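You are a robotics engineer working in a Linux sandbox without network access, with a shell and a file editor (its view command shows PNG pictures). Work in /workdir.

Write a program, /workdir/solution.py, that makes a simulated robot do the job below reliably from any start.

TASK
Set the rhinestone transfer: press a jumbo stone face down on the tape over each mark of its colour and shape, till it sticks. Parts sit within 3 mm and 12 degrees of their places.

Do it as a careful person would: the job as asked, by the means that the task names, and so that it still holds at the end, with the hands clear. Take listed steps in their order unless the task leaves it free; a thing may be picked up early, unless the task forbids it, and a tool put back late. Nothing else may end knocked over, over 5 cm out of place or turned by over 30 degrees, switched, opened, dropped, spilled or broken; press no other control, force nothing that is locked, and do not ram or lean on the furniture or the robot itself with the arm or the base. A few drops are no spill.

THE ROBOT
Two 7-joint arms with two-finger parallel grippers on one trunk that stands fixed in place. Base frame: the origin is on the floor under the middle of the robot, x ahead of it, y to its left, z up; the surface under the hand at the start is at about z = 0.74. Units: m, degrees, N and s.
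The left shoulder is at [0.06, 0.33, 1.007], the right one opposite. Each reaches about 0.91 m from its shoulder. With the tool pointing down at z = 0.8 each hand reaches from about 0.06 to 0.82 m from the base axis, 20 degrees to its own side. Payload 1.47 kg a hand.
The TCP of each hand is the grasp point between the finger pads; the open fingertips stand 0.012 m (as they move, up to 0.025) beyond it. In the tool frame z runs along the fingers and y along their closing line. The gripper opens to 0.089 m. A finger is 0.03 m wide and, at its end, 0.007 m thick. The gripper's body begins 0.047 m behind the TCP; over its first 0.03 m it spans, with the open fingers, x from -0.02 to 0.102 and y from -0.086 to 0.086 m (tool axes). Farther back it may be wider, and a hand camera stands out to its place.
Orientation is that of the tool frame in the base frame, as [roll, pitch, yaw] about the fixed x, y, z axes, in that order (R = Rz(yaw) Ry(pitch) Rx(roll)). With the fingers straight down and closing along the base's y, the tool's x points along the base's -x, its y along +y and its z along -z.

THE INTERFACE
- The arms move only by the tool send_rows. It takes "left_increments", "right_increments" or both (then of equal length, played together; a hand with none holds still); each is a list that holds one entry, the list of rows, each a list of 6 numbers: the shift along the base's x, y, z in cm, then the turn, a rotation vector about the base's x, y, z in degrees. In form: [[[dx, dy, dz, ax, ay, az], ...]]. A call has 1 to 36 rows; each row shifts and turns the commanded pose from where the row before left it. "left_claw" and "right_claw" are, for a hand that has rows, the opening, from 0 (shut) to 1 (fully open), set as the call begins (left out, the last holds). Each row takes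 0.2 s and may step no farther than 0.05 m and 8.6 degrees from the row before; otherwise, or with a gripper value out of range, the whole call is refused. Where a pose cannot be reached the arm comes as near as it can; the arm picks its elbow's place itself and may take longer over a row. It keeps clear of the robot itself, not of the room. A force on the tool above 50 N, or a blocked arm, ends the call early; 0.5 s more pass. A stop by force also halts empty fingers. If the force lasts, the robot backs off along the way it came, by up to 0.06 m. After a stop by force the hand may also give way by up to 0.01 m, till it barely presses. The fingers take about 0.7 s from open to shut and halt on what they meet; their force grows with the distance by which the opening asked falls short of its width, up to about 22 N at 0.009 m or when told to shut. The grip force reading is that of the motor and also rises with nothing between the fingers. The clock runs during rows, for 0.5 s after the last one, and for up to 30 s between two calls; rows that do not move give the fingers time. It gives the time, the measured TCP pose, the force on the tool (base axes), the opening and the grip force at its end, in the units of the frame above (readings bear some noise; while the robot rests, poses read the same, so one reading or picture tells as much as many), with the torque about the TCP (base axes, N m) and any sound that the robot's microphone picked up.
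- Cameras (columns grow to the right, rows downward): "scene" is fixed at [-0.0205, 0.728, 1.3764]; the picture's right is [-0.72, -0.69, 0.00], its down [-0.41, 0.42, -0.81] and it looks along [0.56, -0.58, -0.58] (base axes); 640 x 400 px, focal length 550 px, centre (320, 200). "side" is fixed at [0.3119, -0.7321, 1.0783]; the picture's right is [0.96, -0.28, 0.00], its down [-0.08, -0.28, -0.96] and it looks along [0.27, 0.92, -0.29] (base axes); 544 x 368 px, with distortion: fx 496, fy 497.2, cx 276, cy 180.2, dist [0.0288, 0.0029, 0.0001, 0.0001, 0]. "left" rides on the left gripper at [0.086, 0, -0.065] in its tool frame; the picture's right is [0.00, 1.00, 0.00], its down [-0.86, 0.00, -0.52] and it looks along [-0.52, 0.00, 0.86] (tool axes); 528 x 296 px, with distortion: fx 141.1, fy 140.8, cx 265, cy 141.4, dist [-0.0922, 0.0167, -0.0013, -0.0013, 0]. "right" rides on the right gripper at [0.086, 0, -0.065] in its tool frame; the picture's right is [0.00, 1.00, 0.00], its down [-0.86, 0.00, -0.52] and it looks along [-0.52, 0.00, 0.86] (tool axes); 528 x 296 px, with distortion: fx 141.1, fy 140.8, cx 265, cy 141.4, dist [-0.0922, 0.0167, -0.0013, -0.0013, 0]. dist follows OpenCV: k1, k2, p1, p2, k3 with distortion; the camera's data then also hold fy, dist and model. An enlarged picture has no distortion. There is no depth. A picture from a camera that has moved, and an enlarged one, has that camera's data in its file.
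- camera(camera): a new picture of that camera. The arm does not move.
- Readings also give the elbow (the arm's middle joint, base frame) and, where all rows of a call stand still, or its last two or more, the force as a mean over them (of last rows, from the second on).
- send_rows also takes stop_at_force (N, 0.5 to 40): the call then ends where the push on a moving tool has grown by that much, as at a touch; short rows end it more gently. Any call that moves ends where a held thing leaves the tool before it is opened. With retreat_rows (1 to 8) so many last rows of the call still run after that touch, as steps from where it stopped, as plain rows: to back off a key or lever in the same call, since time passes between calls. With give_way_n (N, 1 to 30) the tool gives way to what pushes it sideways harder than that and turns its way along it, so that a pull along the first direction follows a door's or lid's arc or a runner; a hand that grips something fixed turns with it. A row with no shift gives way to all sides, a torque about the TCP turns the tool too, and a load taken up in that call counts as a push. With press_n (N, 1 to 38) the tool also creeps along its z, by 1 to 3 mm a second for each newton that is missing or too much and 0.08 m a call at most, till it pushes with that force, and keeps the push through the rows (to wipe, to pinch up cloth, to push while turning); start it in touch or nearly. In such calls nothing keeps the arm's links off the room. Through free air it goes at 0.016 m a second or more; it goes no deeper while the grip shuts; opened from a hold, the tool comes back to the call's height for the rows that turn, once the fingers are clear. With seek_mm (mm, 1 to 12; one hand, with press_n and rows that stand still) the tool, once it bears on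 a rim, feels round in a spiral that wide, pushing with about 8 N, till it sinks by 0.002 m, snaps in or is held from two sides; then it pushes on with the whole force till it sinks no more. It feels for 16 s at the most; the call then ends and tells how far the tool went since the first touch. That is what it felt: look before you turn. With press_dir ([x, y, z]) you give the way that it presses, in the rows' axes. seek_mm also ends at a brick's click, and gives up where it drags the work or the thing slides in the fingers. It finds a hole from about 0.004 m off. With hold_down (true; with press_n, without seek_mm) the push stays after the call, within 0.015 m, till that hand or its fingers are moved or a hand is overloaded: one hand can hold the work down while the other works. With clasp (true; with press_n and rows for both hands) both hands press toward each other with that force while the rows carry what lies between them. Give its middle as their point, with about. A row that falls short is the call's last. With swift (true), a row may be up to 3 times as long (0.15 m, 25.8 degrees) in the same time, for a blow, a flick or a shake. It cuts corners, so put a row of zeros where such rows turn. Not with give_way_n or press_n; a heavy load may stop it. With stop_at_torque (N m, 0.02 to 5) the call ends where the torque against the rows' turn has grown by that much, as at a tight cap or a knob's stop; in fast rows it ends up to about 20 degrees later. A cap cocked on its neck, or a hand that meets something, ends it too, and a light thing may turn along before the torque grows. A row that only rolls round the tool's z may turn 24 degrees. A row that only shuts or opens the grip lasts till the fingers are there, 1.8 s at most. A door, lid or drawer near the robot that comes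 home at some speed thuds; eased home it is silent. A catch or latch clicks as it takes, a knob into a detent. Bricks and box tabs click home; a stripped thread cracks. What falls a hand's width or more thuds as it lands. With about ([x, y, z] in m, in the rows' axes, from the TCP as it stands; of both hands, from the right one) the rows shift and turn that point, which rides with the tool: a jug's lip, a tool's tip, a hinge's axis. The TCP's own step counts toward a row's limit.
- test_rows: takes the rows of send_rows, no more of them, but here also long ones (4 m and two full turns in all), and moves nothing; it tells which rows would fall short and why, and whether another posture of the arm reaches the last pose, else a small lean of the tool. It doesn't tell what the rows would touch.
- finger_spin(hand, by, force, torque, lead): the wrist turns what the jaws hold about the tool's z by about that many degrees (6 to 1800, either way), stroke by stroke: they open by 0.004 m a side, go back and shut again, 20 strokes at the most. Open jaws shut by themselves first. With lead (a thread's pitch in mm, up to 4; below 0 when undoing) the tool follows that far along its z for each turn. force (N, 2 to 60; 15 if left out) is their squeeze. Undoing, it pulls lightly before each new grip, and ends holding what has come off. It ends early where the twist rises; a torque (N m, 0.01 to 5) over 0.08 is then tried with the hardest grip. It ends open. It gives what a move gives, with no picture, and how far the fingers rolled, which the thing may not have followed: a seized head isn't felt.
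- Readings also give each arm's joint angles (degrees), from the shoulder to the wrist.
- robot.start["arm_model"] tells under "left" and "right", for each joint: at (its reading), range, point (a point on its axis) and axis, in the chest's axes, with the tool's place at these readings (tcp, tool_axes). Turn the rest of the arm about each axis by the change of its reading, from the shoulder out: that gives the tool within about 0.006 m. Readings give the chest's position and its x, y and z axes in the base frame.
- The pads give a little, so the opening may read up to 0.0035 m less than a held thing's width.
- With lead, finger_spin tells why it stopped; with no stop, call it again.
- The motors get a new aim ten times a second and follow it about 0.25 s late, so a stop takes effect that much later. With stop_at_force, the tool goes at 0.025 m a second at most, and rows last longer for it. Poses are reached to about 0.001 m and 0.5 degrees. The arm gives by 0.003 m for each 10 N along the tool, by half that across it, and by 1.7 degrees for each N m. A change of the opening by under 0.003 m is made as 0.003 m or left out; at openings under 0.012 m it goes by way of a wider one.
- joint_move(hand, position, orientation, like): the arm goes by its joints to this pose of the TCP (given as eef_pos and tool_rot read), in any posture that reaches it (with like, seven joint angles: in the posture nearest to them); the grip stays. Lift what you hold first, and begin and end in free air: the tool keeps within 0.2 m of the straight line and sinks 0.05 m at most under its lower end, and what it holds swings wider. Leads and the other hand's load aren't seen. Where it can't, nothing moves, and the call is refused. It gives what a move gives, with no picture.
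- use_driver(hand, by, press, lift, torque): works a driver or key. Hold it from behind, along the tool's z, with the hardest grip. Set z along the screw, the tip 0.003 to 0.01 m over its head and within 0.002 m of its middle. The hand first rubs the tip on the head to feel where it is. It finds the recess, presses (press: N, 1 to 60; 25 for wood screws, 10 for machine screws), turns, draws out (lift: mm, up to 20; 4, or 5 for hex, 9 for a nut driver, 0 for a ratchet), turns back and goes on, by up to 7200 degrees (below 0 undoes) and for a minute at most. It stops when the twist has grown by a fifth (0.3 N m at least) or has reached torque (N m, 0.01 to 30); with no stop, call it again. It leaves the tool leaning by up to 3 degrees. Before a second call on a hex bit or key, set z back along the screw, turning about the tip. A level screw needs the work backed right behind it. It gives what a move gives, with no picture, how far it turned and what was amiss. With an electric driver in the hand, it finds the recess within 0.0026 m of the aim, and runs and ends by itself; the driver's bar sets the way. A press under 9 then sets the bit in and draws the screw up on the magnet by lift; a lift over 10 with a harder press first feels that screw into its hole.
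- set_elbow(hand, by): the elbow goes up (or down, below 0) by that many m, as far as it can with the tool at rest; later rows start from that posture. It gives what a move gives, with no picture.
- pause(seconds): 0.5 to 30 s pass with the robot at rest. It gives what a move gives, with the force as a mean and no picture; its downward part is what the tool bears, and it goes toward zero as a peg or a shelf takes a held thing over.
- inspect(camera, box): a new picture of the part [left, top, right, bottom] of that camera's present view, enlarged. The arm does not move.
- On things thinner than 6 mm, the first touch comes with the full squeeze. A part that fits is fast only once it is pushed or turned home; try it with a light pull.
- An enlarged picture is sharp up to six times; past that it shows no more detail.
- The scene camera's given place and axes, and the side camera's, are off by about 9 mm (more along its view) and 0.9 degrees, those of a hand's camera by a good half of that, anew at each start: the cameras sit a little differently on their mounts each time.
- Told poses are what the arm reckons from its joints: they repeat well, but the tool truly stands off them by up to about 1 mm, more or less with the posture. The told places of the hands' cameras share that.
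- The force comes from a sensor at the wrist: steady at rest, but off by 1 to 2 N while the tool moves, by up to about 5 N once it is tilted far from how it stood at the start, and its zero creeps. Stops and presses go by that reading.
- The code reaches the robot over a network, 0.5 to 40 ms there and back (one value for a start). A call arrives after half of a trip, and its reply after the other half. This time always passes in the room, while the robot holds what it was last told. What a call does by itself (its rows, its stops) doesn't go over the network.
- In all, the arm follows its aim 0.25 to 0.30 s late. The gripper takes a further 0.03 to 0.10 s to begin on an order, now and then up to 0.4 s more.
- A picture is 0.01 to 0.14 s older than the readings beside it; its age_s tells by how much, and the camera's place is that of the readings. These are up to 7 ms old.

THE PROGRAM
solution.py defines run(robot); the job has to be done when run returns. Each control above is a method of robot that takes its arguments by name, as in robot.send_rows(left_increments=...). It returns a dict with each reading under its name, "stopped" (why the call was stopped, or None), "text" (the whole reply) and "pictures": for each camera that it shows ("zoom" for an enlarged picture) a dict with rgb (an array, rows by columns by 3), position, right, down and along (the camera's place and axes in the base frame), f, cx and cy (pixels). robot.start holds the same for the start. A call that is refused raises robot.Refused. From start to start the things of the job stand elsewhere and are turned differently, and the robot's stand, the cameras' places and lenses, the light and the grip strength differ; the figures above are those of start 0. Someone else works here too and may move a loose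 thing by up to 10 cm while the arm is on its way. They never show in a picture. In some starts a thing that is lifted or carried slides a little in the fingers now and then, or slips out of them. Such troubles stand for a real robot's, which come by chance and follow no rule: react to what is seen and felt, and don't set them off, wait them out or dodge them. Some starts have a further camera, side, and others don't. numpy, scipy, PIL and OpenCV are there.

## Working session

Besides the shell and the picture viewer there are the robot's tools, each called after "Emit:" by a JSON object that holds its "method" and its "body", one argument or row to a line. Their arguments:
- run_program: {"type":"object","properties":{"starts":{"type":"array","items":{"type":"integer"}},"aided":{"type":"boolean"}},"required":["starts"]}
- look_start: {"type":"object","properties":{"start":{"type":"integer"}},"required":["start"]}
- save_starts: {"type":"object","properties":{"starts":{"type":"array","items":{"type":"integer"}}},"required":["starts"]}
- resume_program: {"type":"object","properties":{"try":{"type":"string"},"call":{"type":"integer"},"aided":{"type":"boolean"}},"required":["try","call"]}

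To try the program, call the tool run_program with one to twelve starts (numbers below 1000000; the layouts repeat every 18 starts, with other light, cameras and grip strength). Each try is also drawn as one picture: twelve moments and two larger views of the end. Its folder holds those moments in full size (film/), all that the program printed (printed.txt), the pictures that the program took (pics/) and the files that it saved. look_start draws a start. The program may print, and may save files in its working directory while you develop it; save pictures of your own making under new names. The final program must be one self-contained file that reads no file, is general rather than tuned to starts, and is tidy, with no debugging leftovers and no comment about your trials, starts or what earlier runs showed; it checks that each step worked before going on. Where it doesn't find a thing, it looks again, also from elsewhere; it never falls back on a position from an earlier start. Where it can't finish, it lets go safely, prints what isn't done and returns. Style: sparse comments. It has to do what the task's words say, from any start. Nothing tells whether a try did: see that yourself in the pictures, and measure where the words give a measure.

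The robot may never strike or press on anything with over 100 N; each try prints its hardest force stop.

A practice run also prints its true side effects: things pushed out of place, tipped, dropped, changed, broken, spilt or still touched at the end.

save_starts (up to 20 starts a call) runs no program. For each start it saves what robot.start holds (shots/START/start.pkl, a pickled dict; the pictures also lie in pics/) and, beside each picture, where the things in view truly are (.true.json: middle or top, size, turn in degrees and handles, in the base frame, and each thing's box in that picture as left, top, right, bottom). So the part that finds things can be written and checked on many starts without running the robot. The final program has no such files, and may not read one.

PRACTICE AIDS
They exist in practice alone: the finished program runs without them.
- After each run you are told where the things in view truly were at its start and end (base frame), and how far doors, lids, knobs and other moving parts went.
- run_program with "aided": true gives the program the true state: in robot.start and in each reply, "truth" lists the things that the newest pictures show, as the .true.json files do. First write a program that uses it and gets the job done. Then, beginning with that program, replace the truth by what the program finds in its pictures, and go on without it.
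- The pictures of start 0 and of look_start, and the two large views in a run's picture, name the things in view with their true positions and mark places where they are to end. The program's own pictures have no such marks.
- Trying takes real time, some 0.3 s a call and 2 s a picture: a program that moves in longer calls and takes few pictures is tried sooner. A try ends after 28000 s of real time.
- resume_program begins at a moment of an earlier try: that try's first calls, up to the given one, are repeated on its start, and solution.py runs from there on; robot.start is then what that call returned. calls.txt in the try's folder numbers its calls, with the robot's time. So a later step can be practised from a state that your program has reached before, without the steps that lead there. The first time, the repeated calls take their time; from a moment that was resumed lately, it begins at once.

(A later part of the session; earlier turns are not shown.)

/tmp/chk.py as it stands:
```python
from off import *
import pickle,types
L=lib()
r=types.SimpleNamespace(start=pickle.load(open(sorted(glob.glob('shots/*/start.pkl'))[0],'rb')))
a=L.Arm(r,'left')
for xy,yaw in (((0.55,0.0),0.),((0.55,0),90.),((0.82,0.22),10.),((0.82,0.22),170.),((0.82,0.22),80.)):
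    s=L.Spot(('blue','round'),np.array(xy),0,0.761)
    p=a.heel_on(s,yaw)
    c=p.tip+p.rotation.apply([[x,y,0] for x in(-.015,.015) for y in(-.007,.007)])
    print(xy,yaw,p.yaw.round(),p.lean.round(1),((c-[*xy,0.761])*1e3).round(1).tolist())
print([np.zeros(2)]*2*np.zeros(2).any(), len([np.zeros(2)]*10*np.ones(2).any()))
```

```bash
cd /workdir && md5sum solution.py && python seq.py runs/041_start68408 | cut -c1-900; python seq.py runs/041_start70209; python seq.py runs/041_start72010; ls runs/041_start68408/film
```

```text
d9ede70c6ce65a15c34629e02dadd916  solution.py
[1-72 sJsJsisisisisisissisisisisisisi4si4si4si4ssi4si4si4si4si].....[198-225 sisisis5cis13ci]...[302-534 sisisis7i4si4si4si4sJsi4si4si4si4sissi4si4si4si4ssi4si4si4si4sissi4si4si4si4ssi4si4si4si4sissi4si4si4si4ssi4si4si4si4sissi4si4si4si4ssi4si4si4si4sis].[560-566 sisisis].[592-618 sisisis7cis10ci]....[719-770 sisisissi4si4si4si4sJsi4si4si4si4sis].[796-796 s].[822-2046 sJsisissis5cis10cisisci19sci19s134isci19sci19si4si4si4si4sJsi4si4si4si4sissi4si4si4si4sJsi4si4si4si4sissi4si4si4si4ssi4si4si4si4sissi4si4si4si4ssi4si4si4si4sissi4si4si4si4ssi4si4si4si4sissi4si4si4si4ssi4si4si4si4sissisci19sci19s134isci19sci19si4si4si4si4sJsi4si4si4si4sissi4si4si4si4sJsi4si4si4si4sissi4si4si4si4ssi4si4si4si4sissi4si4si4si4ssi4si4si4si4sissi4si4si4si4ssi4si4si4si4sissi4si4si4si4ssi4si4si4si4sissisci19sci19s134isci19sci19ss]
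[1-102 sJssisisisisisissisisisisisisi4si4si4si4ssi4si4si4si4sisisisis5ciscis13ci].....[229-255 sisisis7cis10ci]..[306-321 sisisis10].[347-347 s].[373-379 sisisis]......[530-582 sisisisssi4si4si4si4sJsi4si4si4si4sis].[608-608 s].[634-651 sisissis11].[678-913 sJsisci20sci20s141isci20sci20ss]
[1-72 sJsJsisisisisisissisisisisisisi4si4si4si4ssi4si4si4si4si]...[149-175 sisisis7cis10ci]....[276-276 s].[302-320 ssisissis11].[346-347 sJ]........[548-604 ssisissis5cis10cisisisis7isisis11J].[631-867 sJsisci20sci20s142isci20sci20ss]
00_0s.png
01_55s.png
02_112s.png
03_194s.png
04_311s.png
05_484s.png
06_698s.png
07_863s.png
08_1062s.png
09_1381s.png
10_1701s.png
11_1990s.png
```

View /workdir/runs/041_start68408/film.png

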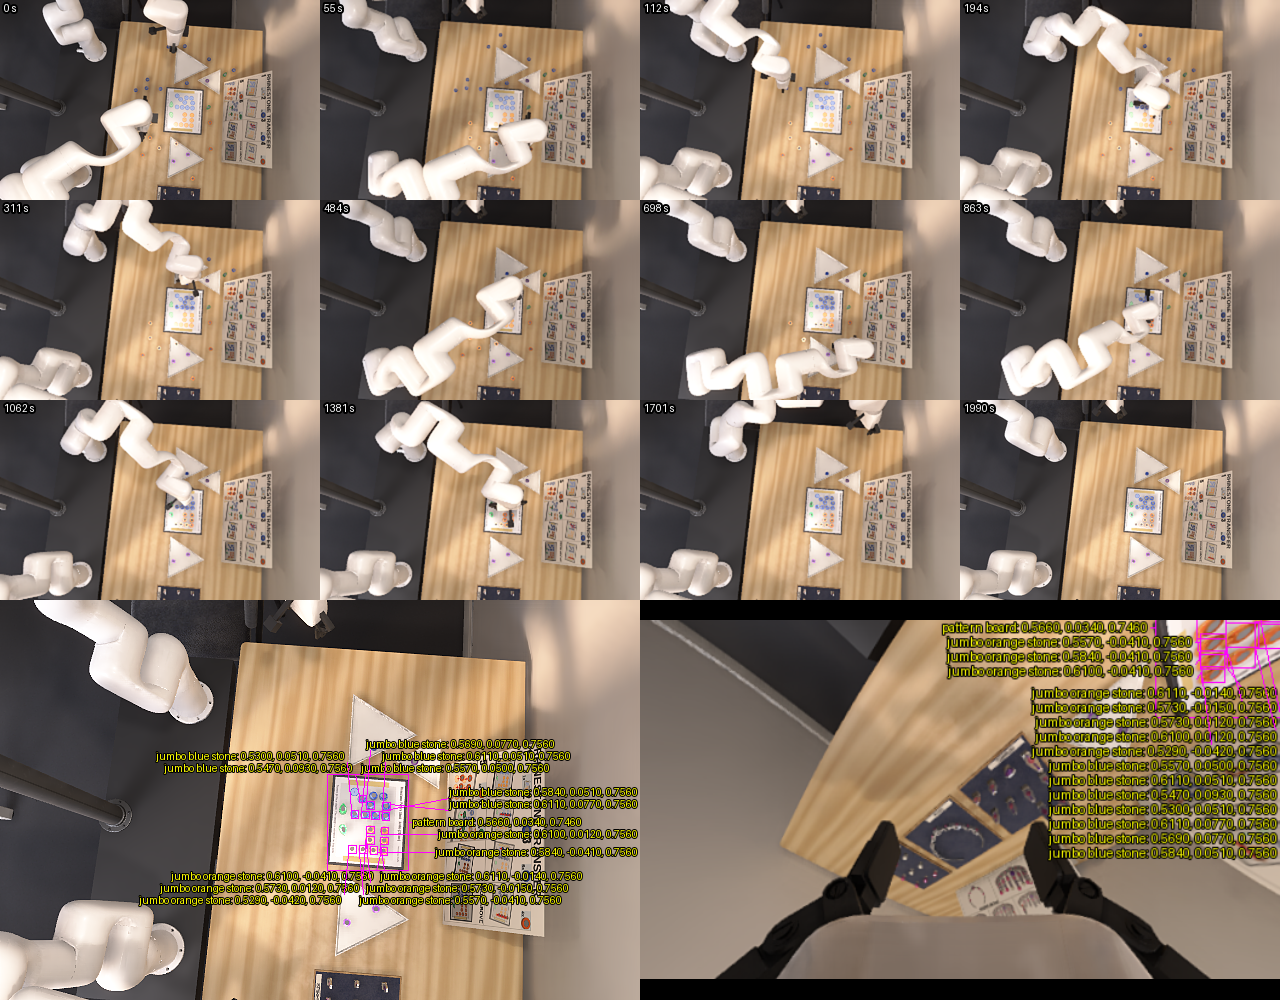

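```bash
cd /workdir && sed -n 1,480p solution.py
```

```text
"""Sets the rhinestone transfer: a stone of the right colour and shape on every mark of the sheet."""
from dataclasses import dataclass, field, replace

import cv2
import numpy as np
from scipy import ndimage, optimize
from scipy.spatial.transform import Rotation

# The parts (m). Hues are bearings of (red, blue) against green, in the order of the instruction card.
TABLE_Z, BOARD_Z = 0.74, 0.752
SHEET_SIZE, FRAME = np.array([0.226, 0.186]), 0.007
STONE_R, STONE_H, DROP_HALF = 0.010, 0.009, np.array([0.014, 0.009])
LOOSE_Z, SET_Z = TABLE_Z + STONE_H, BOARD_Z + STONE_H
HUES = {"blue": 110, "orange": -40, "green": -145, "purple": 55}
SHAPES = ("round", "drop")
MOST_OFF, MOST_TURNED = 0.003, 12

# The gripper and how it is used (m, degrees, N).
TIP, FINGER_HALF, FINGER_THICK, FULL_OPENING = 0.025, 0.015, 0.0075, 0.0887
LOOK_OPENING, WIDE_SLACK, NARROW_SLACK = 0.03, 0.01, 0.0045
BITE, RELEASE_GAP = 0.0055, 0.0012
CARRY_Z, LOOK_Z, HIGH_Z = 0.785, 0.83, 1.0
SLIGHT_LEAN, HEEL_LEAN, MOST_LEAN = 5, 6, 50
TOUCH, PRESS = 1.6, 4
DOWN = Rotation.from_euler("y", 180, degrees=True)


class Trouble(Exception):
    """A step did not work out."""


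def unit(degrees):
    a = np.radians(degrees)
    return np.stack([np.cos(a), np.sin(a)], -1)


def turn(points, degrees):
    c, s = unit(degrees)
    return np.asarray(points) @ np.array([[c, s], [-s, c]])


def bearing(v):
    return np.degrees(np.arctan2(v[1], v[0]))


def wrap(degrees):
    return (degrees + 180) % 360 - 180


def at(xy, z):
    xy = np.asarray(xy, float)
    return np.concatenate([xy, np.broadcast_to(z, xy.shape[:-1])[..., None]], -1)


def norm(v):
    return np.linalg.norm(v, axis=-1)


# ---------------------------------------------------------------- pictures

class View:
    """A hand camera's picture; `fix` (turn, shift in camera axes) corrects the camera's told place."""

    def __init__(self, picture, tool, opening, fix, cast):
        self.picture, self.tool, self.opening = picture, tool, opening
        self.image = np.log(picture["rgb"].astype(np.float32) + 12) - np.float32(cast)
        self.mount(fix)

    def mount(self, fix):
        p = self.picture
        told = Rotation.from_matrix(np.array([p["right"], p["down"], p["along"]]).T)
        self.axes = (told * Rotation.from_rotvec(fix[:3])).as_matrix()
        self.eye = p["position"] + told.apply(fix[3:])

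    def pixels(self, points):
        p = self.picture
        q = (points - self.eye) @ self.axes
        depth = np.maximum(q[..., 2], 1e-3)
        x, y = np.clip(q[..., 0] / depth, -9, 9), np.clip(q[..., 1] / depth, -9, 9)
        if "dist" in p:
            k1, k2, p1, p2, k3 = p["dist"]
            r2 = x * x + y * y
            s = 1 + r2 * (k1 + r2 * (k2 + r2 * k3))
            x, y = x * s + 2 * p1 * x * y + p2 * (r2 + 2 * x * x), y * s + p1 * (r2 + 2 * y * y) + 2 * p2 * x * y
        return np.stack([p["f"] * x + p["cx"], p.get("fy", p["f"]) * y + p["cy"]], -1)

    def onto(self, ray, z):
        """Where rays, given in camera axes, meet the level z."""
        d = ray @ self.axes.T
        return self.eye[:2] + d[..., :2] * ((z - self.eye[2]) / d[..., 2:])

    def middle(self, z):
        p = self.picture
        rows, columns = self.image.shape[:2]
        return self.onto(np.array([columns / 2 - p["cx"], rows / 2 - p["cy"], p["f"]]), z)

    def hidden(self, points):
        """True where the camera's own gripper may cover a point."""
        origin, axes = self.tool
        eye, d = (self.eye - origin) @ axes, (points - self.eye) @ axes
        hit = eye + d * ((eye[0] - 0.021) / np.maximum(-d[..., :1], 1e-6))
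        aside, height = np.abs(hit[..., 1]) - self.opening / 2, hit[..., 2]
        fingers = aside < np.interp(height, [-0.04, -0.022, 0.016], [0.045, 0.018, 0.009])
        return (height < -0.04) | (fingers & (height < 0.023 - 0.13 * self.opening))

    def sample(self, points):
        """Log colours at an array of points, and which of them lie in the picture."""
        uv = self.pixels(points).astype(np.float32) - 0.5
        rows, columns = self.image.shape[:2]
        inside = (uv[..., 0] > 0) & (uv[..., 0] < columns - 1) & (uv[..., 1] > 0) & (uv[..., 1] < rows - 1)
        return cv2.remap(self.image, uv[..., 0], uv[..., 1], cv2.INTER_LINEAR, None, cv2.BORDER_REPLICATE), inside

    def plan(self, grid, z):
        """The picture as seen from straight above on the level z, and where it is valid."""
        points = at(grid.xy, z)
        colours, inside = self.sample(points)
        return colours, inside & ~self.hidden(points)


class Grid:
    """A level raster; rows run along its x, columns along its y."""

    def __init__(self, centre, half, step, yaw=0.0):
        self.centre, self.step, self.yaw = np.array(centre, float), step, yaw
        self.middle = np.round(np.broadcast_to(half, 2) / step).astype(int)
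        self.xy = self.place(np.moveaxis(np.indices(2 * self.middle + 1), 0, -1))

    def place(self, index):
        return self.centre + turn((np.asarray(index) - self.middle) * self.step, self.yaw)

    def read(self, layer, xy):
        index = (turn(xy - self.centre, -self.yaw) / self.step + self.middle).astype(np.float32)
        flat = index.reshape(-1, index.shape[-2], 2)
        values = cv2.remap(layer, flat[..., 1], flat[..., 0], cv2.INTER_LINEAR, None, cv2.BORDER_REPLICATE)
        return values.reshape(index.shape[:-1] + layer.shape[2:])


def peak(score):
    return np.unravel_index(np.argmax(score), score.shape)


def chroma(colours):
    """Red and blue against green."""
    return colours[..., ::2] - colours[..., 1:2]


# ---------------------------------------------------------------- the board

def spot_sheet(view, size):
    """The light sheet in its dark frame: place and yaw (up to a half turn), or None."""
    grid = Grid((0.55, 0), (0.45, 0.6), 0.0015)
    colours, valid = view.plan(grid, BOARD_Z)
    grey = colours.max(-1)
    for limit in np.percentile(grey[valid], 70) - np.array([0.7, 0.5, 0.9, 0.35]):
        light = ((grey > limit) & valid).astype(np.uint8)
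        for outline in cv2.findContours(light, cv2.RETR_LIST, cv2.CHAIN_APPROX_SIMPLE)[0]:
            centre, sides, angle = cv2.minAreaRect(outline[..., ::-1].copy())
            if norm(np.sort(sides)[::-1] * grid.step - size) < 0.025:
                pose = fit_sheet(view, [*grid.place(centre), angle + 90 * (sides[1] > sides[0])], size, 0.012, 0.005)
                if pose is not None:
                    return pose
    return None


def sheet_outline(size):
    """Points along the sheet's edges in its own axes, and their outward normals."""
    along = np.linspace(-0.46, 0.46, 24)[:, None]
    normals = np.round(unit(np.array([0, 90, 180, 270])))
    points = [(n / 2 + along * n[::-1]) * size for n in normals]
    return np.concatenate(points), np.repeat(normals, len(along), 0)


def trace_sheet(view, pose, size, reach):
    """Rays to the sheet's edge where it shows within `reach`, their normals, and the normals of all places tried."""
    points, normals = sheet_outline(size)
    offsets = np.arange(-reach - 0.003, reach + 0.003, 0.0002)
    line = at(pose[:2] + turn(points[:, None] + normals[:, None] * offsets[:, None], pose[2]), BOARD_Z)
    colours, inside = view.sample(line)
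    usable = (inside & ~view.hidden(line)).all(1)
    grey = np.exp(colours).mean(-1)
    fall = -ndimage.gaussian_filter1d(grey, 3, axis=1, order=1)
    contrast = np.pad(grey[:, :-25] / grey[:, 25:], ((0, 0), (12, 13)))
    each, k = np.arange(len(line)), np.argmax(fall * (contrast > 1.6), 1)
    found = usable & (contrast[each, k] > 1.6)
    rays = (line[each, k] - view.eye) @ view.axes
    return rays[found], normals[found], normals[usable]


def edge_errors(view, rays, normals, pose, size):
    local = turn(view.onto(rays, BOARD_Z) - pose[:2], -pose[2])
    return (local * normals).sum(1) - np.abs(normals) @ size / 2


def fit_sheet(view, pose, size, reach, tolerance=0.0015):
    """The sheet's pose refined on one picture, as far as its edges are in view; None if they are not there."""
    pose = start = np.array(pose, float)
    for span in (reach, 2 * tolerance):
        rays, normals, tried = trace_sheet(view, pose, size, span)
        in_view = np.abs(tried).sum(0) >= 8
        used = np.abs(normals) @ in_view > 0
        rays, normals = rays[used], normals[used]
        pose = optimize.least_squares(
            lambda p: np.r_[edge_errors(view, rays, normals, p, size), (p - start) * [0.05, 0.05, 2e-4]] * 1e3,
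            pose, loss="soft_l1", f_scale=0.5, x_scale=[1e-3, 1e-3, 0.5]).x
    support = np.abs(normals[np.abs(edge_errors(view, rays, normals, pose, size)) < tolerance]).sum(0)
    return pose if support.sum() > 20 and (support >= 0.5 * np.abs(tried).sum(0))[in_view].all() else None


def adjust(views, pose, size):
    """The camera's correction, the sheet's pose and size that fit these views, and the worst view's misfit."""
    spread = np.array([0.01] * 3 + [0.005] * 3 + [1, 1, 100, 0.005, 0.005])
    start = guess = np.r_[np.zeros(6), pose, size]

    def errors(p):
        for view in views:
            view.mount(p[:6])
        return [edge_errors(view, *trace[:2], p[6:9], p[9:]) * 1e3 for view, trace in zip(views, traces)]

    for reach in (0.02, 0.005, 0.002):
        traces = [trace_sheet(view, guess[6:9], guess[9:], reach) for view in views]
        guess = optimize.least_squares(lambda p: np.r_[np.concatenate(errors(p)), (p - start) / spread], guess,
                                       loss="cauchy", f_scale=reach * 150, x_scale=np.minimum(spread, 0.01)).x
        misfit = max(np.percentile(np.abs(e), 70) if len(e) > 15 else np.inf for e in errors(guess))
    return guess[:6], guess[6:9], guess[9:], misfit / 1e3


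def colour_cast(views, pose, size):
    points, normals = sheet_outline(size)
    margin = at(pose[:2] + turn(points - 0.003 * normals, pose[2]), BOARD_Z)[None]
    white = np.median(np.concatenate([colours[inside] for colours, inside in (v.sample(margin) for v in views)]), 0)
    return white - white[1]


def past_board(xy, pose):
    """How far outside the board a point lies; below 0 on it."""
    return (np.abs(turn(xy - pose[:2], -pose[2])) - SHEET_SIZE / 2 - FRAME).max(-1)


# ---------------------------------------------------------------- stones and marks

@dataclass(eq=False)
class Spot:
    """A stone (z is the height of its back) or a mark; `kind` is colour and shape, `angle` where a drop points."""
    kind: tuple
    xy: np.ndarray
    angle: float
    z: float = 0.0
    score: float = 0.0
    eye: np.ndarray = None
    failures: int = 0

    @property
    def name(self):
        return "%s %s" % self.kind

    @property
    def is_round(self):
        return self.kind[1] == "round"

    @property
    def rim(self):
        return self.xy + turn(outline(self.kind[1])[0], self.angle)

    def pinch(self, yaws):
        """For each yaw of the hand: the point midway between the pads' contacts, and the width there."""
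        across = unit(yaws + 90) @ self.rim.T
        return (self.rim[across.argmin(-1)] + self.rim[across.argmax(-1)]) / 2, np.ptp(across, axis=-1)

    def on_level(self, z):
        """The same sighting, taken to lie on another level."""
        stretch = (z - self.eye[2]) / (self.z - self.eye[2])
        return replace(self, xy=self.eye[:2] + (self.xy - self.eye[:2]) * stretch, z=z)

    def into(self, frame):
        """In the axes of a frame given as x, y, yaw."""
        return replace(self, xy=turn(self.xy - frame[:2], -frame[2]), angle=self.angle - frame[2])

    def out_of(self, frame):
        return replace(self, xy=frame[:2] + turn(self.xy, frame[2]), angle=self.angle + frame[2])


def outline(shape):
    """Points round a stone's girdle and their outward normals."""
    t = np.radians(np.linspace(0, 360, 32, endpoint=False) + 5.6)
    if shape == "round":
        points = STONE_R * np.c_[np.cos(t), np.sin(t)]
    else:
        t = t + 0.35 * np.sin(t)
        points = np.c_[np.cos(t), np.sin(t) * np.sin(t / 2) / 0.77] * DROP_HALF
    normals = turn(np.roll(points, -1, 0) - np.roll(points, 1, 0), -90)
    return points, normals / norm(normals)[:, None]


def unlike(a, b):
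    """Colour distance that makes little of shadows."""
    d = a - b
    return np.sqrt((chroma(d) ** 2).sum(-1) + (0.5 * d.mean(-1)) ** 2)


def colour_name(tint):
    name = min(HUES, key=lambda n: abs(wrap(bearing(tint) - HUES[n])))
    return name if norm(tint) > 0.12 and abs(wrap(bearing(tint) - HUES[name])) < 35 else None


def back_edge(band):
    """How well an outline parts a plain back from the ring round it."""
    inner, outer = band(0.6, -0.0011), band(0.6, 0.0011)
    back = inner.mean(-2, keepdims=True)
    return (np.sqrt(unlike(outer, inner) + 0.05) - 0.22 - 0.7 * unlike(inner, back)).mean(-1)


def mark_edge(band):
    """How well an outline parts a mark's dark border from the tape."""
    inner, outer = band(1.15, -0.0008), band(1.15, 0.0011)
    step = outer.min(-1) - inner.min(-1)
    return (step / (abs(step) + 0.2)).mean(-1)


def match(grid, smooth, xy, shape, measure, reach):
    """Place, angle and score of the outline near xy that does best by this measure."""
    points, normals = outline(shape)
    angle, step, swing = 0.0, 0.0007, 15.0
    shifts, turns = round(reach / step), np.arange(24)

    def band(scale, offset):
        probes = np.stack([turn(points * scale + normals * offset, a) for a in angles])
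        return grid.read(smooth, probes[:, None] + places[:, None])

    for _ in range(4):
        places = xy + step * (np.indices([2 * shifts + 1] * 2).reshape(2, -1).T - shifts)
        angles = [0.0] if shape == "round" else angle + swing * turns
        score = measure(band)
        a, p = peak(score)
        xy, angle = places[p], angles[a]
        shifts, turns, step, swing = 2, np.arange(-2, 3), step / 2.2, swing / 2.2
    return xy, angle, float(score.max())


def identify(grid, colours, xy, measure, reach, shapes=SHAPES):
    """The stone or mark near xy, with its shape and colour."""
    smooth = cv2.GaussianBlur(colours, None, 0.0003 / grid.step)
    (xy, angle, score), shape = max(((match(grid, smooth, xy, s, measure, reach), s) for s in shapes),
                                    key=lambda m: m[0][2])
    tints = chroma(grid.read(smooth, xy + turn(outline(shape)[0] * 0.82, angle)))
    tint = tints.mean(0)
    even = np.mean(tints @ tint > 0.25 * tint @ tint) > 0.7
    return Spot((colour_name(tint) if even else None, shape), xy, angle, score=score)


def study(view, xy, z, measure=back_edge, reach=0.002, shapes=SHAPES):
    grid = Grid(xy, 0.019 + reach, 0.00025)
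    return replace(identify(grid, view.plan(grid, z)[0], xy, measure, reach, shapes), z=z, eye=view.eye)


def find_stones(view, grid, z):
    """Face-down stones near the level z: a plain grey back ringed by the stone's colour."""
    colours, valid = view.plan(grid, z)
    smooth = cv2.GaussianBlur(colours, None, 0.0006 / grid.step)
    core = cv2.GaussianBlur(colours, None, 0.0016 / grid.step)
    margin = ndimage.distance_transform_edt(np.pad(valid, 1))[1:-1, 1:-1] * grid.step
    rows, columns = np.nonzero((norm(chroma(core)) < 0.2) & (margin > 0.0095))

    def around(radius, count):
        steps = np.round(unit(np.arange(count) * 360 / count) * radius / grid.step).astype(int)
        return smooth[rows + steps[:, :1], columns + steps[:, 1:]]

    ring, middle = around(0.008, 12), core[rows, columns]
    score = (np.sort(np.minimum(unlike(ring, middle), 0.6), 0)[1:7].mean(0) - unlike(around(0.0035, 6), middle).mean(0)
             - 0.5 * norm(chroma(middle))) * (norm(chroma(ring.mean(0) - middle)) > 0.06)
    stones, places = [], grid.xy[rows, columns]
    while len(score) and score.max() > 0.15:
        xy = places[np.argmax(score)]
        score[norm(places - xy) < 0.012] = 0
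        stones.append(study(view, xy, z))
    return [s for s in stones if s.score > 0.3]


def merge(sightings):
    """One stone for each cluster of sightings: its height is where their rays meet, its score their number."""
    clusters = []
    for s in sorted(sightings, key=lambda s: -s.score):
        home = next((c for c in clusters if norm(c[0].xy - s.xy) < 0.011), None)
        if home is None:
            clusters.append([s])
        else:
            home.append(s)
    stones = []
    for cluster in clusters:
        kinds = [s.kind for s in cluster if s.kind[0]]
        if not kinds:
            continue
        kind = max(kinds, key=kinds.count)
        levels = cluster[0].z + np.arange(-0.008, 0.016, 0.00025)
        scatter = [np.var([s.on_level(z).xy for s in cluster], axis=0).sum() for z in levels]
        z = levels[np.argmin(scatter + 1e-3 * (levels - cluster[0].z) ** 2)]
        z = next((level for level in (LOOSE_Z, SET_Z) if abs(z - level) < 0.002), z)
        if LOOSE_Z - 0.005 < z < SET_Z + 0.007:
            angle = bearing(sum(unit(s.angle) * s.score for s in cluster if s.kind[1] == kind[1]))
            stones.append(Spot(kind, np.median([s.on_level(z).xy for s in cluster], 0), angle, z, len(cluster)))
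    return stones


def find_marks(sights):
    """The sheet's marks in its own axes, from pairs of a view and the sheet's pose."""
    grid = Grid((0, 0), SHEET_SIZE / 2, 0.0004)
    plans = [view.plan(Grid(pose[:2], SHEET_SIZE / 2, grid.step, pose[2]), BOARD_Z) for view, pose in sights]
    weights = [valid[..., None] * np.exp(4 * norm(chroma(c)) - 2 * c.mean(-1))[..., None] for c, valid in plans]
    colours = sum(w * c for w, (c, _) in zip(weights, plans)) / (sum(weights) + 1e-20)
    tinted = cv2.GaussianBlur(np.minimum(norm(chroma(colours)), 0.15), None, 0.005 / grid.step)
    marks = []
    while tinted.max() > 0.08:
        xy = grid.place(peak(tinted))
        marks.append(identify(grid, colours, xy, mark_edge, 0.005))
        tinted[norm(grid.xy - (marks[-1].xy + xy) / 2) < 0.017] = 0
    return [m for m in marks if m.score > 0.42 and m.kind[0]]


# ---------------------------------------------------------------- room for the hand

YAWS = np.arange(0, 360, 4.0)
AHEADS = np.linspace(-0.008, 0.008, 9)
# Outer points of the fingers, the knuckles, the body and, last, the camera: in tool axes from the fingertips.
HAND = np.array([(x, side * y, z) for x, y, z in (
    (0.015, 0.024, 0), (-0.015, 0.024, 0), (0.015, 0.032, -0.045), (-0.015, 0.032, -0.045), (0, 0.068, -0.08),
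    (0.02, 0.052, -0.07), (-0.02, 0.052, -0.07), (0.035, 0.05, -0.14), (-0.035, 0.05, -0.14), (-0.068, 0.02, -0.11),
    (0.05, 0.025, -0.22), (0, 0.055, -0.22), (-0.05, 0.025, -0.22), (0.06, 0.01, -0.13), (0.117, 0.02, -0.11),
    (0.105, 0.02, -0.072)) for side in (1, -1)])


def squeeze(value, comfortable, scale):
    """A cost that sets in below a comfortable value."""
    return (np.maximum(comfortable - value, 0) / scale) ** 2


def finger_room(points, spot, yaws, aheads, slack):
    """Gap from the fingers round a stone to the points, for each yaw and each place of it along the pads."""
    middles, widths = spot.pinch(yaws)
    near = points[norm(points - spot.xy) < 0.05] - middles[:, None]
    swept = slack / 2 + FINGER_THICK
    along = np.abs(np.einsum("ypk,yk->yp", near, unit(yaws))[:, None] + aheads[:, None]) - FINGER_HALF
    across = np.abs(np.einsum("ypk,yk->yp", near, unit(yaws + 90))) - widths[:, None] / 2
    across = np.abs(across - swept / 2)[:, None] - swept / 2
    gap = np.hypot(np.maximum(along, 0), np.maximum(across, 0)) + np.minimum(np.maximum(along, across), 0)
    return gap.min(-1, initial=0.02)


def rims(spots):
    return np.concatenate([np.zeros((0, 2))] + [s.rim for s in spots])


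def askew(spot, yaws):
    """Degrees by which the pads miss a drop's long axis."""
    return np.abs(wrap(2 * (yaws - spot.angle))) / 2 * (not spot.is_round)


def setting_order(marks):
    """Colour by colour, the longest row first, and so that the fingers keep the most room."""
    def row(a, b):
        return [m for m in marks if m.kind == a.kind and abs((m.xy - a.xy) @ unit(bearing(b.xy - a.xy) + 90)) < 0.002]

    def room(mark):
        others = rims(m for m in left if m is not mark)
        return finger_room(others, mark, YAWS[askew(mark, YAWS) < 20], AHEADS, NARROW_SLACK).max()

    def later(mark):
        stem = max((row(a, b) for a in marks for b in marks if a.kind == b.kind == mark.kind), key=len)
        return list(HUES).index(mark.kind[0]), mark not in stem

    stage = {mark: later(mark) for mark in marks}
    left, order = list(marks), []
    while left:
        order.insert(0, max(left, key=lambda m: (stage[m], room(m))))
        left.remove(order[0])
    return order


class Table:
    """Where the table is bare, and where wide things are: low ones, and cards that hide all behind them."""

    def __init__(self, views, board):
```

```bash
cd /workdir && sed -n 480,945p solution.py
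```

```text
    def __init__(self, views, board):
        self.grid = Grid((0.55, 0), (0.45, 0.7), 0.003)
        plans = (view.plan(self.grid, TABLE_Z) for view in views)
        self.wood = np.median(np.concatenate([chroma(c[valid]) for c, valid in plans]), 0)
        bare, seen = self.votes(views, self.grid, TABLE_Z)
        covered = ndimage.median_filter(bare <= seen / 2, 3) & (past_board(self.grid.xy, board) > 0.01)
        self.free = ndimage.distance_transform_edt(~covered) * self.grid.step
        span = round(0.14 / self.grid.step) | 1
        solid = ndimage.median_filter(covered, 9, mode="nearest")
        cores = ndimage.uniform_filter(np.float32(solid), span, mode="nearest") > 0.96
        wide = ndimage.grey_closing(ndimage.maximum_filter(cores, span) & solid, 13)
        hiding = np.minimum.accumulate(wide[::-1])[::-1] & ~wide.all(0)
        cards = wide & ndimage.maximum_filter(hiding, 13)
        self.in_wide, self.in_cards = (
            np.float32(ndimage.distance_transform_edt(m) - ndimage.distance_transform_edt(~m)) * self.grid.step
            for m in (wide, cards))

    def is_wood(self, colours):
        along, across = np.moveaxis(turn(chroma(colours), -bearing(self.wood)) / norm(self.wood), -1, 0)
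        return (along > 0.6) & (along < 2.2) & (np.abs(across) < 0.2 + 0.15 * along)

    def votes(self, views, grid, z):
        plans = [view.plan(grid, z) for view in views]
        return sum(valid & self.is_wood(c) for c, valid in plans), sum(valid.astype(int) for _, valid in plans)

    def clutter(self, views, stone):
        """Points of whatever lies round a stone on the table."""
        grid = Grid(stone.xy, 0.05, 0.001)
        bare, seen = self.votes(views, grid, stone.z)
        points = grid.xy[ndimage.binary_opening((bare == 0) & (seen > 0), iterations=2)]
        return points[norm(points[:, None] - (stone.xy + 0.5 * (stone.rim - stone.xy))).min(1, initial=1) > 0.0095]

    def on_wide_thing(self, xy):
        return self.grid.read(self.in_wide, xy[None])[0] > 0

    def overhang(self, poses):
        """How far the hand reaches into a wide thing. A card's front slopes back, but its sides are upright."""
        corners = np.array([pose.corners for pose in poses])
        xy, height = corners[..., :2], corners[..., 2] - TABLE_Z
        low = np.minimum(self.grid.read(self.in_wide, xy), 0.04 - height)
        return np.maximum(self.grid.read(self.in_cards, xy - height[..., None] * [0.45, 0]), low).max(1)


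# ---------------------------------------------------------------- the arms

@dataclass
class Pose:
    """`tip` lies between the fingertips. At yaw 0 the camera is on the robot's side; `lean` tips the fingers."""
    tip: np.ndarray
    yaw: float
    lean: np.ndarray = field(default_factory=lambda: np.zeros(2))

    @property
    def rotation(self):
        lean = Rotation.from_rotvec([self.lean[1], -self.lean[0], 0], degrees=True)
        return lean * Rotation.from_euler("z", self.yaw, degrees=True) * DOWN

    @property
    def tcp(self):
        return self.tip - self.rotation.apply([0, 0, TIP])

    @property
    def frame(self):
        return np.array([*self.tip[:2], self.yaw])

    @property
    def corners(self):
        return self.tip + self.rotation.apply(HAND)

    def depth(self, ahead):
        """How far under a stone's back the tip may go, and how much of the stone's side the pads then cover."""
        rise = ahead * np.sin(np.radians(self.lean @ unit(self.yaw)))
        heel = FINGER_HALF * np.sin(np.radians(norm(self.lean)))
        depth = np.minimum(BITE + rise, STONE_H - 0.001 - heel)
        return depth, depth - rise

    def at_height(self, z):
        return replace(self, tip=at(self.tip[:2], z))

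    def at_least(self, z):
        return self.at_height(max(z, self.tip[2]))

    def toward(self, other, t):
        return Pose(self.tip + t * (other.tip - self.tip), self.yaw + t * (other.yaw - self.yaw),
                    self.lean + t * (other.lean - self.lean))


class Arm:
    def __init__(self, robot, hand):
        self.robot, self.hand, self.reading = robot, hand, robot.start
        self.side = 1 if hand == "left" else -1
        model = robot.start["arm_model"][hand]
        joints = np.array(model["point"])
        self.shoulder = joints[0] + robot.start["chest position"]
        self.span = norm(joints[3] - joints[0]) + norm(joints[4] - joints[3]) - 0.014
        self.wrist_back = (model["tcp"] - joints[5]) @ np.array(model["tool_axes"])[2] + TIP
        self.wrist_aside = np.sqrt(norm(model["tcp"] - joints[5]) ** 2 - (self.wrist_back - TIP) ** 2)
        self.lens, self.start_tool = robot.start["pictures"][hand], self.tool
        self.fix, self.cast, self.sheet_size = np.zeros(6), np.zeros(3), SHEET_SIZE
        self.aim = self.pose

    @property
    def tool(self):
        axes = Rotation.from_euler("xyz", self.reading[self.hand + "_tool_rot"], degrees=True).as_matrix()
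        return np.array(self.reading[self.hand + "_eef_pos"]), axes

    @property
    def pose(self):
        origin, axes = self.tool
        z = axes[:, 2]
        lean = unit(bearing(z)) * np.degrees(np.arctan2(norm(z[:2]), -z[2]))
        forward = -(Pose(origin, 0, -lean).rotation * DOWN.inv()).apply(axes[:, 0])
        return Pose(origin + TIP * z, self.unwound(bearing(forward), origin, 180 + self.joints[6]), lean)

    @property
    def joints(self):
        return self.reading[self.hand + "_joint angles"]

    @property
    def opening(self):
        return self.reading[self.hand + "_opening"]

    @property
    def push(self):
        return self.reading[self.hand + "_wrist_force"][2]

    def outward(self, xy):
        return bearing(xy[:2] - self.shoulder[:2])

    def unwound(self, yaw, xy, around=180):
        """The yaw, give or take full turns, that lies within the wrist's range there."""
        middle = self.outward(xy) + self.side * around
        return middle + wrap(yaw - middle)

    def swing(self, yaw, xy):
        """The wrist's turn from its stop, 0 to 360 degrees."""
        return self.side * (yaw - self.outward(xy)) % 360

    def posed(self, tip, yaw, along_pads=False):
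        """A pose that leans no more than the reach asks for: outward, or only in the plane of the pads."""
        way = unit(self.outward(tip))
        if along_pads:
            way = unit(yaw) * np.copysign(1, unit(yaw) @ way)
        cos, sin = unit(np.arange(MOST_LEAN + 2)).T
        z = at(sin[:, None] * way, -cos)
        wrist = tip - self.wrist_back * z - self.shoulder
        reached = np.hypot((wrist * z).sum(1), norm(np.cross(wrist, z)) - self.wrist_aside) <= self.span
        lean = reached.argmax() if reached.any() else MOST_LEAN + 1
        return Pose(np.array(tip, float), self.unwound(yaw, tip), way * lean)

    def heel_on(self, stone, yaw):
        """A pose so tipped that the shut fingertips bear on this stone's middle and on no other stone."""
        pose = self.posed(at(stone.xy, CARRY_Z), yaw)
        pose.lean += HEEL_LEAN * unit(yaw) * np.copysign(1, unit(yaw) @ unit(self.outward(stone.xy)))
        along, across = np.clip(turn(pose.lean, -yaw) / 2, -1, 1) * [FINGER_HALF - 0.002, FINGER_THICK - 0.003]
        return replace(pose, tip=at(stone.xy, stone.z) + pose.rotation.apply([-along, across, 0]))

    def plain(self, xy, z, swing=25):
        return self.posed(at(xy, z), self.outward(np.array(xy)) + self.side * swing)

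    def lean_for(self, xy):
        return norm(self.plain(xy, CARRY_Z).lean)

    def send(self, rows, opening=None, **options):
        options[self.hand + "_increments"] = [np.asarray(rows, float).tolist()]
        if opening is not None:
            options[self.hand + "_claw"] = min(1.0, opening / FULL_OPENING)
        self.reading = self.robot.send_rows(**options)
        return self.reading["stopped"]

    def rows(self, poses, step):
        rows, before = [], self.aim
        for pose in poses:
            swing = abs(pose.yaw - before.yaw) + norm(pose.lean - before.lean)
            count = int(max(norm(pose.tcp - before.tcp) / step, swing / 8)) + 1
            path = [before.toward(pose, k / count) for k in range(count + 1)]
            rows += [np.r_[(b.tcp - a.tcp) * 100, (b.rotation * a.rotation.inv()).as_rotvec(degrees=True)]
                     for a, b in zip(path, path[1:])]
            before = pose
        return rows

    def move(self, *poses, opening=None, step=0.035, wait=1):
        rows = self.rows(poses, step) + [np.zeros(6)] * wait
        for k in range(0, len(rows), 36):
            if self.send(rows[k:k + 36], opening):
                self.aim = self.pose
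                raise Trouble(f"the {self.hand} arm was stopped: {self.reading['stopped']}")
        goal, pose = poses[-1], self.pose
        self.aim = goal.toward(pose, 0.2)
        if norm(pose.tip - goal.tip) > 0.004 or abs(pose.yaw - goal.yaw) > 3:
            self.aim = pose
            raise Trouble(f"the {self.hand} arm did not get to {goal.tip.round(3)}")

    def lift(self, opening=None):
        self.move(self.aim.at_least(CARRY_Z), opening=opening, step=0.012)

    def park(self):
        """Out of the way, with the elbow up, which keeps the joints far from their stops."""
        rest = self.plain((0.38, self.side * 0.45), HIGH_Z)
        try:
            self.move(self.aim.at_least(HIGH_Z - 0.1), rest, opening=FULL_OPENING)
            if abs(self.joints[2]) < 25:
                return
        except Trouble:
            if self.aim.tip[2] < HIGH_Z - 0.15:
                raise
        try:
            self.reading = self.robot.joint_move(
                hand=self.hand, position=rest.tcp.tolist(), like=[-15, -25, 0, 130, 0, 70, -150],
                orientation=rest.rotation.as_euler("xyz", degrees=True).tolist())
            self.aim = rest
        except self.robot.Refused as refusal:
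            print(f"The {self.hand} arm keeps its posture: {refusal}")

    def feel(self, z, step):
        """Sinks to z or till it touches something, and tells whether it did. A touch in free air does not repeat."""
        before = np.inf
        for _ in range(6):
            depth = self.aim.tip[2] - z
            count = int(np.clip(np.ceil(depth / step), 1, 36))
            stopped = self.send([[0, 0, -depth / count * 100, 0, 0, 0]] * count, stop_at_force=TOUCH)
            self.aim = self.aim.at_height(self.pose.tip[2] if stopped else z)
            if not stopped or before - self.aim.tip[2] < 0.0006:
                break
            before = self.aim.tip[2]
        return bool(stopped)

    def set_fingers(self, opening):
        self.send([np.zeros(6)] * 3, opening)

    def view(self, picture):
        return View(picture, self.tool, self.opening, self.fix, self.cast)

    def whole(self):
        return self.view(self.robot.camera(camera=self.hand)["pictures"][self.hand])

    def zoom(self, box):
        return self.view(self.robot.inspect(camera=self.hand, box=[int(v) for v in box])["pictures"]["zoom"])

    def look(self, xy, z, radius):
        """An enlarged picture of what lies within `radius` of a point, or of several."""
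        origin, axes = self.tool
        points = at(xy + radius * unit(np.arange(0, 360, 30))[:, None], z).reshape(-1, 3)
        start_origin, start_axes = self.start_tool
        uv = self.view(self.lens).pixels(start_origin + (points - origin) @ axes @ start_axes.T)
        limit = np.array(self.lens["rgb"].shape[1::-1])
        low = np.clip(uv.min(0), 0, limit - 30)
        return self.zoom([*low, *np.clip(uv.max(0), low + 30, limit)])

    def tiles(self):
        """Four enlarged pictures of what lies under the hand."""
        size = np.tile(self.lens["rgb"].shape[1::-1], 2)
        return [self.zoom(np.array([u, v, u + 0.32, v + 0.32]) * size) for u in (0.2, 0.48) for v in (0, 0.27)]


# ---------------------------------------------------------------- the job

@dataclass
class Grip:
    """`ahead` is the stone's place along the pads; a `direct` grip also suits the stone's mark."""
    xy: np.ndarray
    yaw: float
    ahead: float
    slack: float
    room: float
    direct: bool


class Job:
    def __init__(self, robot):
        self.arms = [Arm(robot, hand) for hand in ("left", "right")]
        self.arm = None
        self.board = self.table = None
        self.marks, self.stones, self.failed_grips = [], [], []
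        self.placed = {}  # mark: its stone, both in the board's axes
        self.held = None  # in the hand's axes, z from the fingertips
        self.tilt = np.zeros(2)
        self.surveys = 0
        self.unsure = True

    def use(self, arm):
        if self.arm is not None and (self.arm is not arm or abs(arm.joints[2]) > 50):
            self.arm.park()
        self.arm = arm

    def travel(self, goal, opening=None):
        """To a pose at carrying height or above, by a way that keeps the hand off the cards."""
        arm, start = self.arm, self.arm.aim.at_least(CARRY_Z)

        def overhang(path):
            poses = [p.toward(q, t) for p, q in zip(path, path[1:]) for t in np.linspace(0, 1, 32)]
            return self.table.overhang(poses).max()

        def cost(path):
            return 50 * max(overhang(path) - allowed, 0) + sum(norm(p.tip - q.tip) for p, q in zip(path, path[1:]))

        allowed = max(overhang([start, start]), overhang([goal, goal]), -0.025) + 0.002
        paths = [[start, goal]]
        if overhang(paths[0]) > allowed:
            swings = [arm.side * (p.yaw - arm.outward(p.tip)) for p in (start, goal)]
            for xy in Grid((0.52, arm.side * 0.1), (0.16, 0.24), 0.08).xy.reshape(-1, 2):
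                paths.append([start, *(arm.plain(xy, max(start.tip[2], goal.tip[2]), s) for s in swings), goal])
        arm.move(*min(paths, key=cost), opening=opening)

    def withdraw(self):
        """Back from the cards, to where the hand may turn freely."""
        if self.table is not None and self.table.overhang([self.arm.aim])[0] > -0.07:
            self.travel(self.arm.plain(self.free_place(), LOOK_Z))

    # ---- looking

    def find_board(self):
        arm = self.arm
        places = [(x, y * arm.side) for y in (0, 0.15, -0.12) for x in (0.52, 0.63, 0.42)]
        for xy in ([] if self.board is None else [self.board[:2] - [0.02, 0]]) + places:
            arm.move(arm.aim.at_least(HIGH_Z - 0.1), arm.plain(xy, HIGH_Z))
            pose = spot_sheet(arm.look(np.array(xy) + [0.02, 0], BOARD_Z, 0.22), arm.sheet_size)
            if pose is not None:
                if self.board is not None:
                    pose[2] = self.board[2] + wrap(2 * (pose[2] - self.board[2])) / 2
                self.board = pose
                return
        raise Trouble("the pattern board was not found")

    def track_board(self):
        pose = fit_sheet(self.arm.whole(), self.board, self.arm.sheet_size, 0.006)
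        if pose is not None:
            self.board = pose
        return pose is not None

    def calibrate(self, turned):
        """Learns the hand camera's true place and colour cast from the sheet; gives the views of it."""
        arm = self.arm
        for retry in range(4):
            self.find_board()
            views = []
            for ahead, aside, height, swing in ((0, 0.06, 0.17, 30), (0, 0.08, 0.17, 90), (0, -0.08, 0.17, 150),
                                                (0.03, 0, 0.05, 120), (0.03, 0, 0.05, 40)):
                swing += turned + 10 * retry
                shift = turn((ahead, aside * arm.side), arm.outward(self.board) + arm.side * swing)
                arm.move(arm.plain(self.board[:2] + shift, BOARD_Z + height, swing))
                views.append(arm.look(self.board[:2], BOARD_Z, 0.155))
            fix, pose, size, misfit = adjust(views, self.board, SHEET_SIZE)
            if misfit < 0.002:
                arm.fix, arm.sheet_size, self.board = fix, size, pose
                arm.cast = arm.cast + colour_cast(views, pose, size)
                return [(View(v.picture, v.tool, v.opening, fix, arm.cast), pose) for v in views]
        raise Trouble(f"the {arm.hand} camera could not be calibrated")

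    def read_sheet(self):
        """Reads the marks and finds the stones; looks again from other sides if there are more stones than marks."""
        sights = []
        for turned in (0, 20, 40):
            for arm in self.arms:
                self.use(arm)
                sights += self.calibrate(turned)
            self.marks = setting_order(find_marks(sights))
            self.survey()
            wanted, found = [m.kind for m in self.marks], [s.kind for s in self.stones if s.score > 1]
            if wanted and all(found.count(kind) <= wanted.count(kind) for kind in wanted):
                return
        if not self.marks:
            raise Trouble("no marks show on the sheet")

    def set_stones(self):
        return [stone.out_of(self.board) for stone in self.placed.values()]

    def stones_in(self, views, grid=None):
        """The stones that these views show, but for those that are set."""
        sightings = []
        for view in views:
            for s in find_stones(view, grid or Grid(view.middle(LOOSE_Z), 0.28, 0.001), LOOSE_Z):
                raised = s.on_level(SET_Z)
                sightings.append(raised if past_board(raised.xy, self.board) < 0 else s)
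        return [s for s in merge(sightings) if all(norm(s.xy - other.xy) > 0.01 for other in self.set_stones())]

    def survey(self):
        """Maps the table and the loose stones; each survey looks from somewhat other places."""
        views, shift = [], 0.04 * unit(self.surveys * 135) * (self.surveys > 0)
        self.surveys += 1
        for arm in sorted(self.arms, key=lambda a: a is not self.arm):
            self.use(arm)
            far = max(0.63, self.board[0] + 0.05)
            for x, y in ((0.40, 0.42), (far + 0.03, 0.40), (far, 0.10), (0.42, 0.10)):
                arm.move(arm.aim.at_least(HIGH_Z - 0.1), arm.plain(shift + (x, arm.side * y), HIGH_Z, 30),
                         opening=FULL_OPENING)
                views += arm.tiles()
        self.find_board()
        self.table = Table(views, self.board)
        self.stones = [s for s in self.stones_in(views) if not self.table.on_wide_thing(s.xy)]
        self.unsure = False

    def vantages(self, stone):
        """Poses on both sides of a stone and ahead of it, all shifted sideways if a card stands near."""
        arm = self.arm
        pose = arm.plain(stone.xy, LOOK_Z, 25 if arm.lean_for(stone.xy) < 20 else 180)
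        middle = stone.xy - np.tan(np.radians(pose.lean)) * (LOOK_Z - stone.z)
        side = np.sign((arm.aim.tip[:2] - stone.xy) @ unit(pose.yaw + 90)) or 1
        offsets, shifts = np.array([(-0.005, 0.04 * side), (-0.005, -0.04 * side), (0.03, 0)]), np.arange(-9, 10) / 100
        options = [[arm.posed(at(xy, LOOK_Z), pose.yaw) for xy in middle + turn(offsets + (0, shift), pose.yaw)]
                   for shift in shifts]
        overhangs = np.array([self.table.overhang(poses).max() for poses in options])
        return options[np.argmin(squeeze(-overhangs, 0.02, 0.005) + (shifts / 0.05) ** 2)]

    def examine(self, stone):
        """Looks at a stone from two sides or more; gives the points that the fingers have to keep off."""
        arm, views = self.arm, []
        for pose in self.vantages(stone):
            self.travel(pose, LOOK_OPENING)
            views.append(arm.look(stone.xy, stone.z, 0.05))
            near = self.stones_in(views, Grid(stone.xy, 0.06, 0.0007)) if len(views) > 1 else []
            seen = min((s for s in near if s.kind == stone.kind), key=lambda s: norm(s.xy - stone.xy), default=None)
            if seen is not None and seen.score > 1:
                break
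        if seen is None or norm(seen.xy - stone.xy) > 0.015:
            self.stones.remove(stone)
            raise Trouble(f"the {stone.name} stone is not where it was")
        stone.xy, stone.z, stone.angle = seen.xy, seen.z, seen.angle
        if stone.z < LOOSE_Z + 0.002:
            return self.table.clutter(views, stone)
        # In a tray or on the board a stone stands proud of all but other stones.
        return rims([s for s in near if s is not seen] + self.set_stones())

    # ---- planning

    def hand_costs(self, poses):
        swing = np.array([self.arm.swing(pose.yaw, pose.tip) for pose in poses])
        camera = np.array([pose.corners[-2:, 2].min() for pose in poses])
        return (swing / 200 + 1000 * (abs(swing - 180) > 163) + squeeze(camera, SET_Z + 0.02, 0.004)
                + squeeze(-self.table.overhang(poses), 0.015, 0.005))[:, None]

    def setting_costs(self, target, yaws, aheads):
        room = finger_room(rims(self.set_stones()), target, yaws, aheads, NARROW_SLACK)
        poses = [self.arm.posed(at(target.xy, SET_Z - BITE), yaw) for yaw in yaws]
        return self.hand_costs(poses) + squeeze(room, 0.007, 0.002) + 30 * (room < 0)

    def grip_pose(self, stone, yaw, ahead):
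        """Over a stone, at carrying height."""
        tip = at(stone.pinch(yaw)[0] - ahead * unit(yaw), CARRY_Z)
        return self.arm.posed(tip, yaw, along_pads=self.arm.lean_for(stone.xy) > SLIGHT_LEAN)

    def plan_grip(self, stone, clutter, mark):
        """The best grip on a stone: if it can be, one that will also do to set it on the mark."""
        arm = self.arm
        poses = [self.grip_pose(stone, yaw, 0).at_height(stone.z - BITE) for yaw in YAWS]
        leans = np.array([[norm(pose.lean)] for pose in poses])
        bites = np.array([pose.depth(AHEADS)[1] for pose in poses])
        for slack in (WIDE_SLACK, NARROW_SLACK):
            room = finger_room(clutter, stone, YAWS, AHEADS, slack)
            if room.max() > 0.003:
                break
        costs = (self.hand_costs(poses) + squeeze(room, 0.005, 0.002) + 10 * (room < 0) + squeeze(bites, BITE, 0.001)
                 + (AHEADS / 0.007) ** 4 + (leans / 12) ** 2 + 1000 * (leans > MOST_LEAN))
        for grip in self.failed_grips:
            if norm(grip.xy - stone.xy) < 0.005:
                apart = (wrap(2 * (YAWS - grip.yaw))[:, None] / 40) ** 2 + ((AHEADS - grip.ahead) / 0.01) ** 2
                costs += 30 * np.exp(-apart)
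        skew, direct = askew(stone, YAWS)[:, None], False
        if mark is not None:
            target = mark.out_of(self.board)
            setting = self.setting_costs(target, YAWS + (target.angle - stone.angle) * (not stone.is_round), AHEADS)
            both = costs + (setting.min(0) if stone.is_round else setting) + (skew / 14) ** 4
            upright = max(arm.lean_for(stone.xy), arm.lean_for(target.xy)) <= SLIGHT_LEAN
            direct = upright and both.min() < costs.min() + 14
        yaw, ahead = peak(-both if direct else -costs - skew / 30 - 6 * np.sin(np.radians(2 * skew)) ** 2)
        return Grip(stone.xy, YAWS[yaw], AHEADS[ahead], slack, room[yaw, ahead], direct)
```

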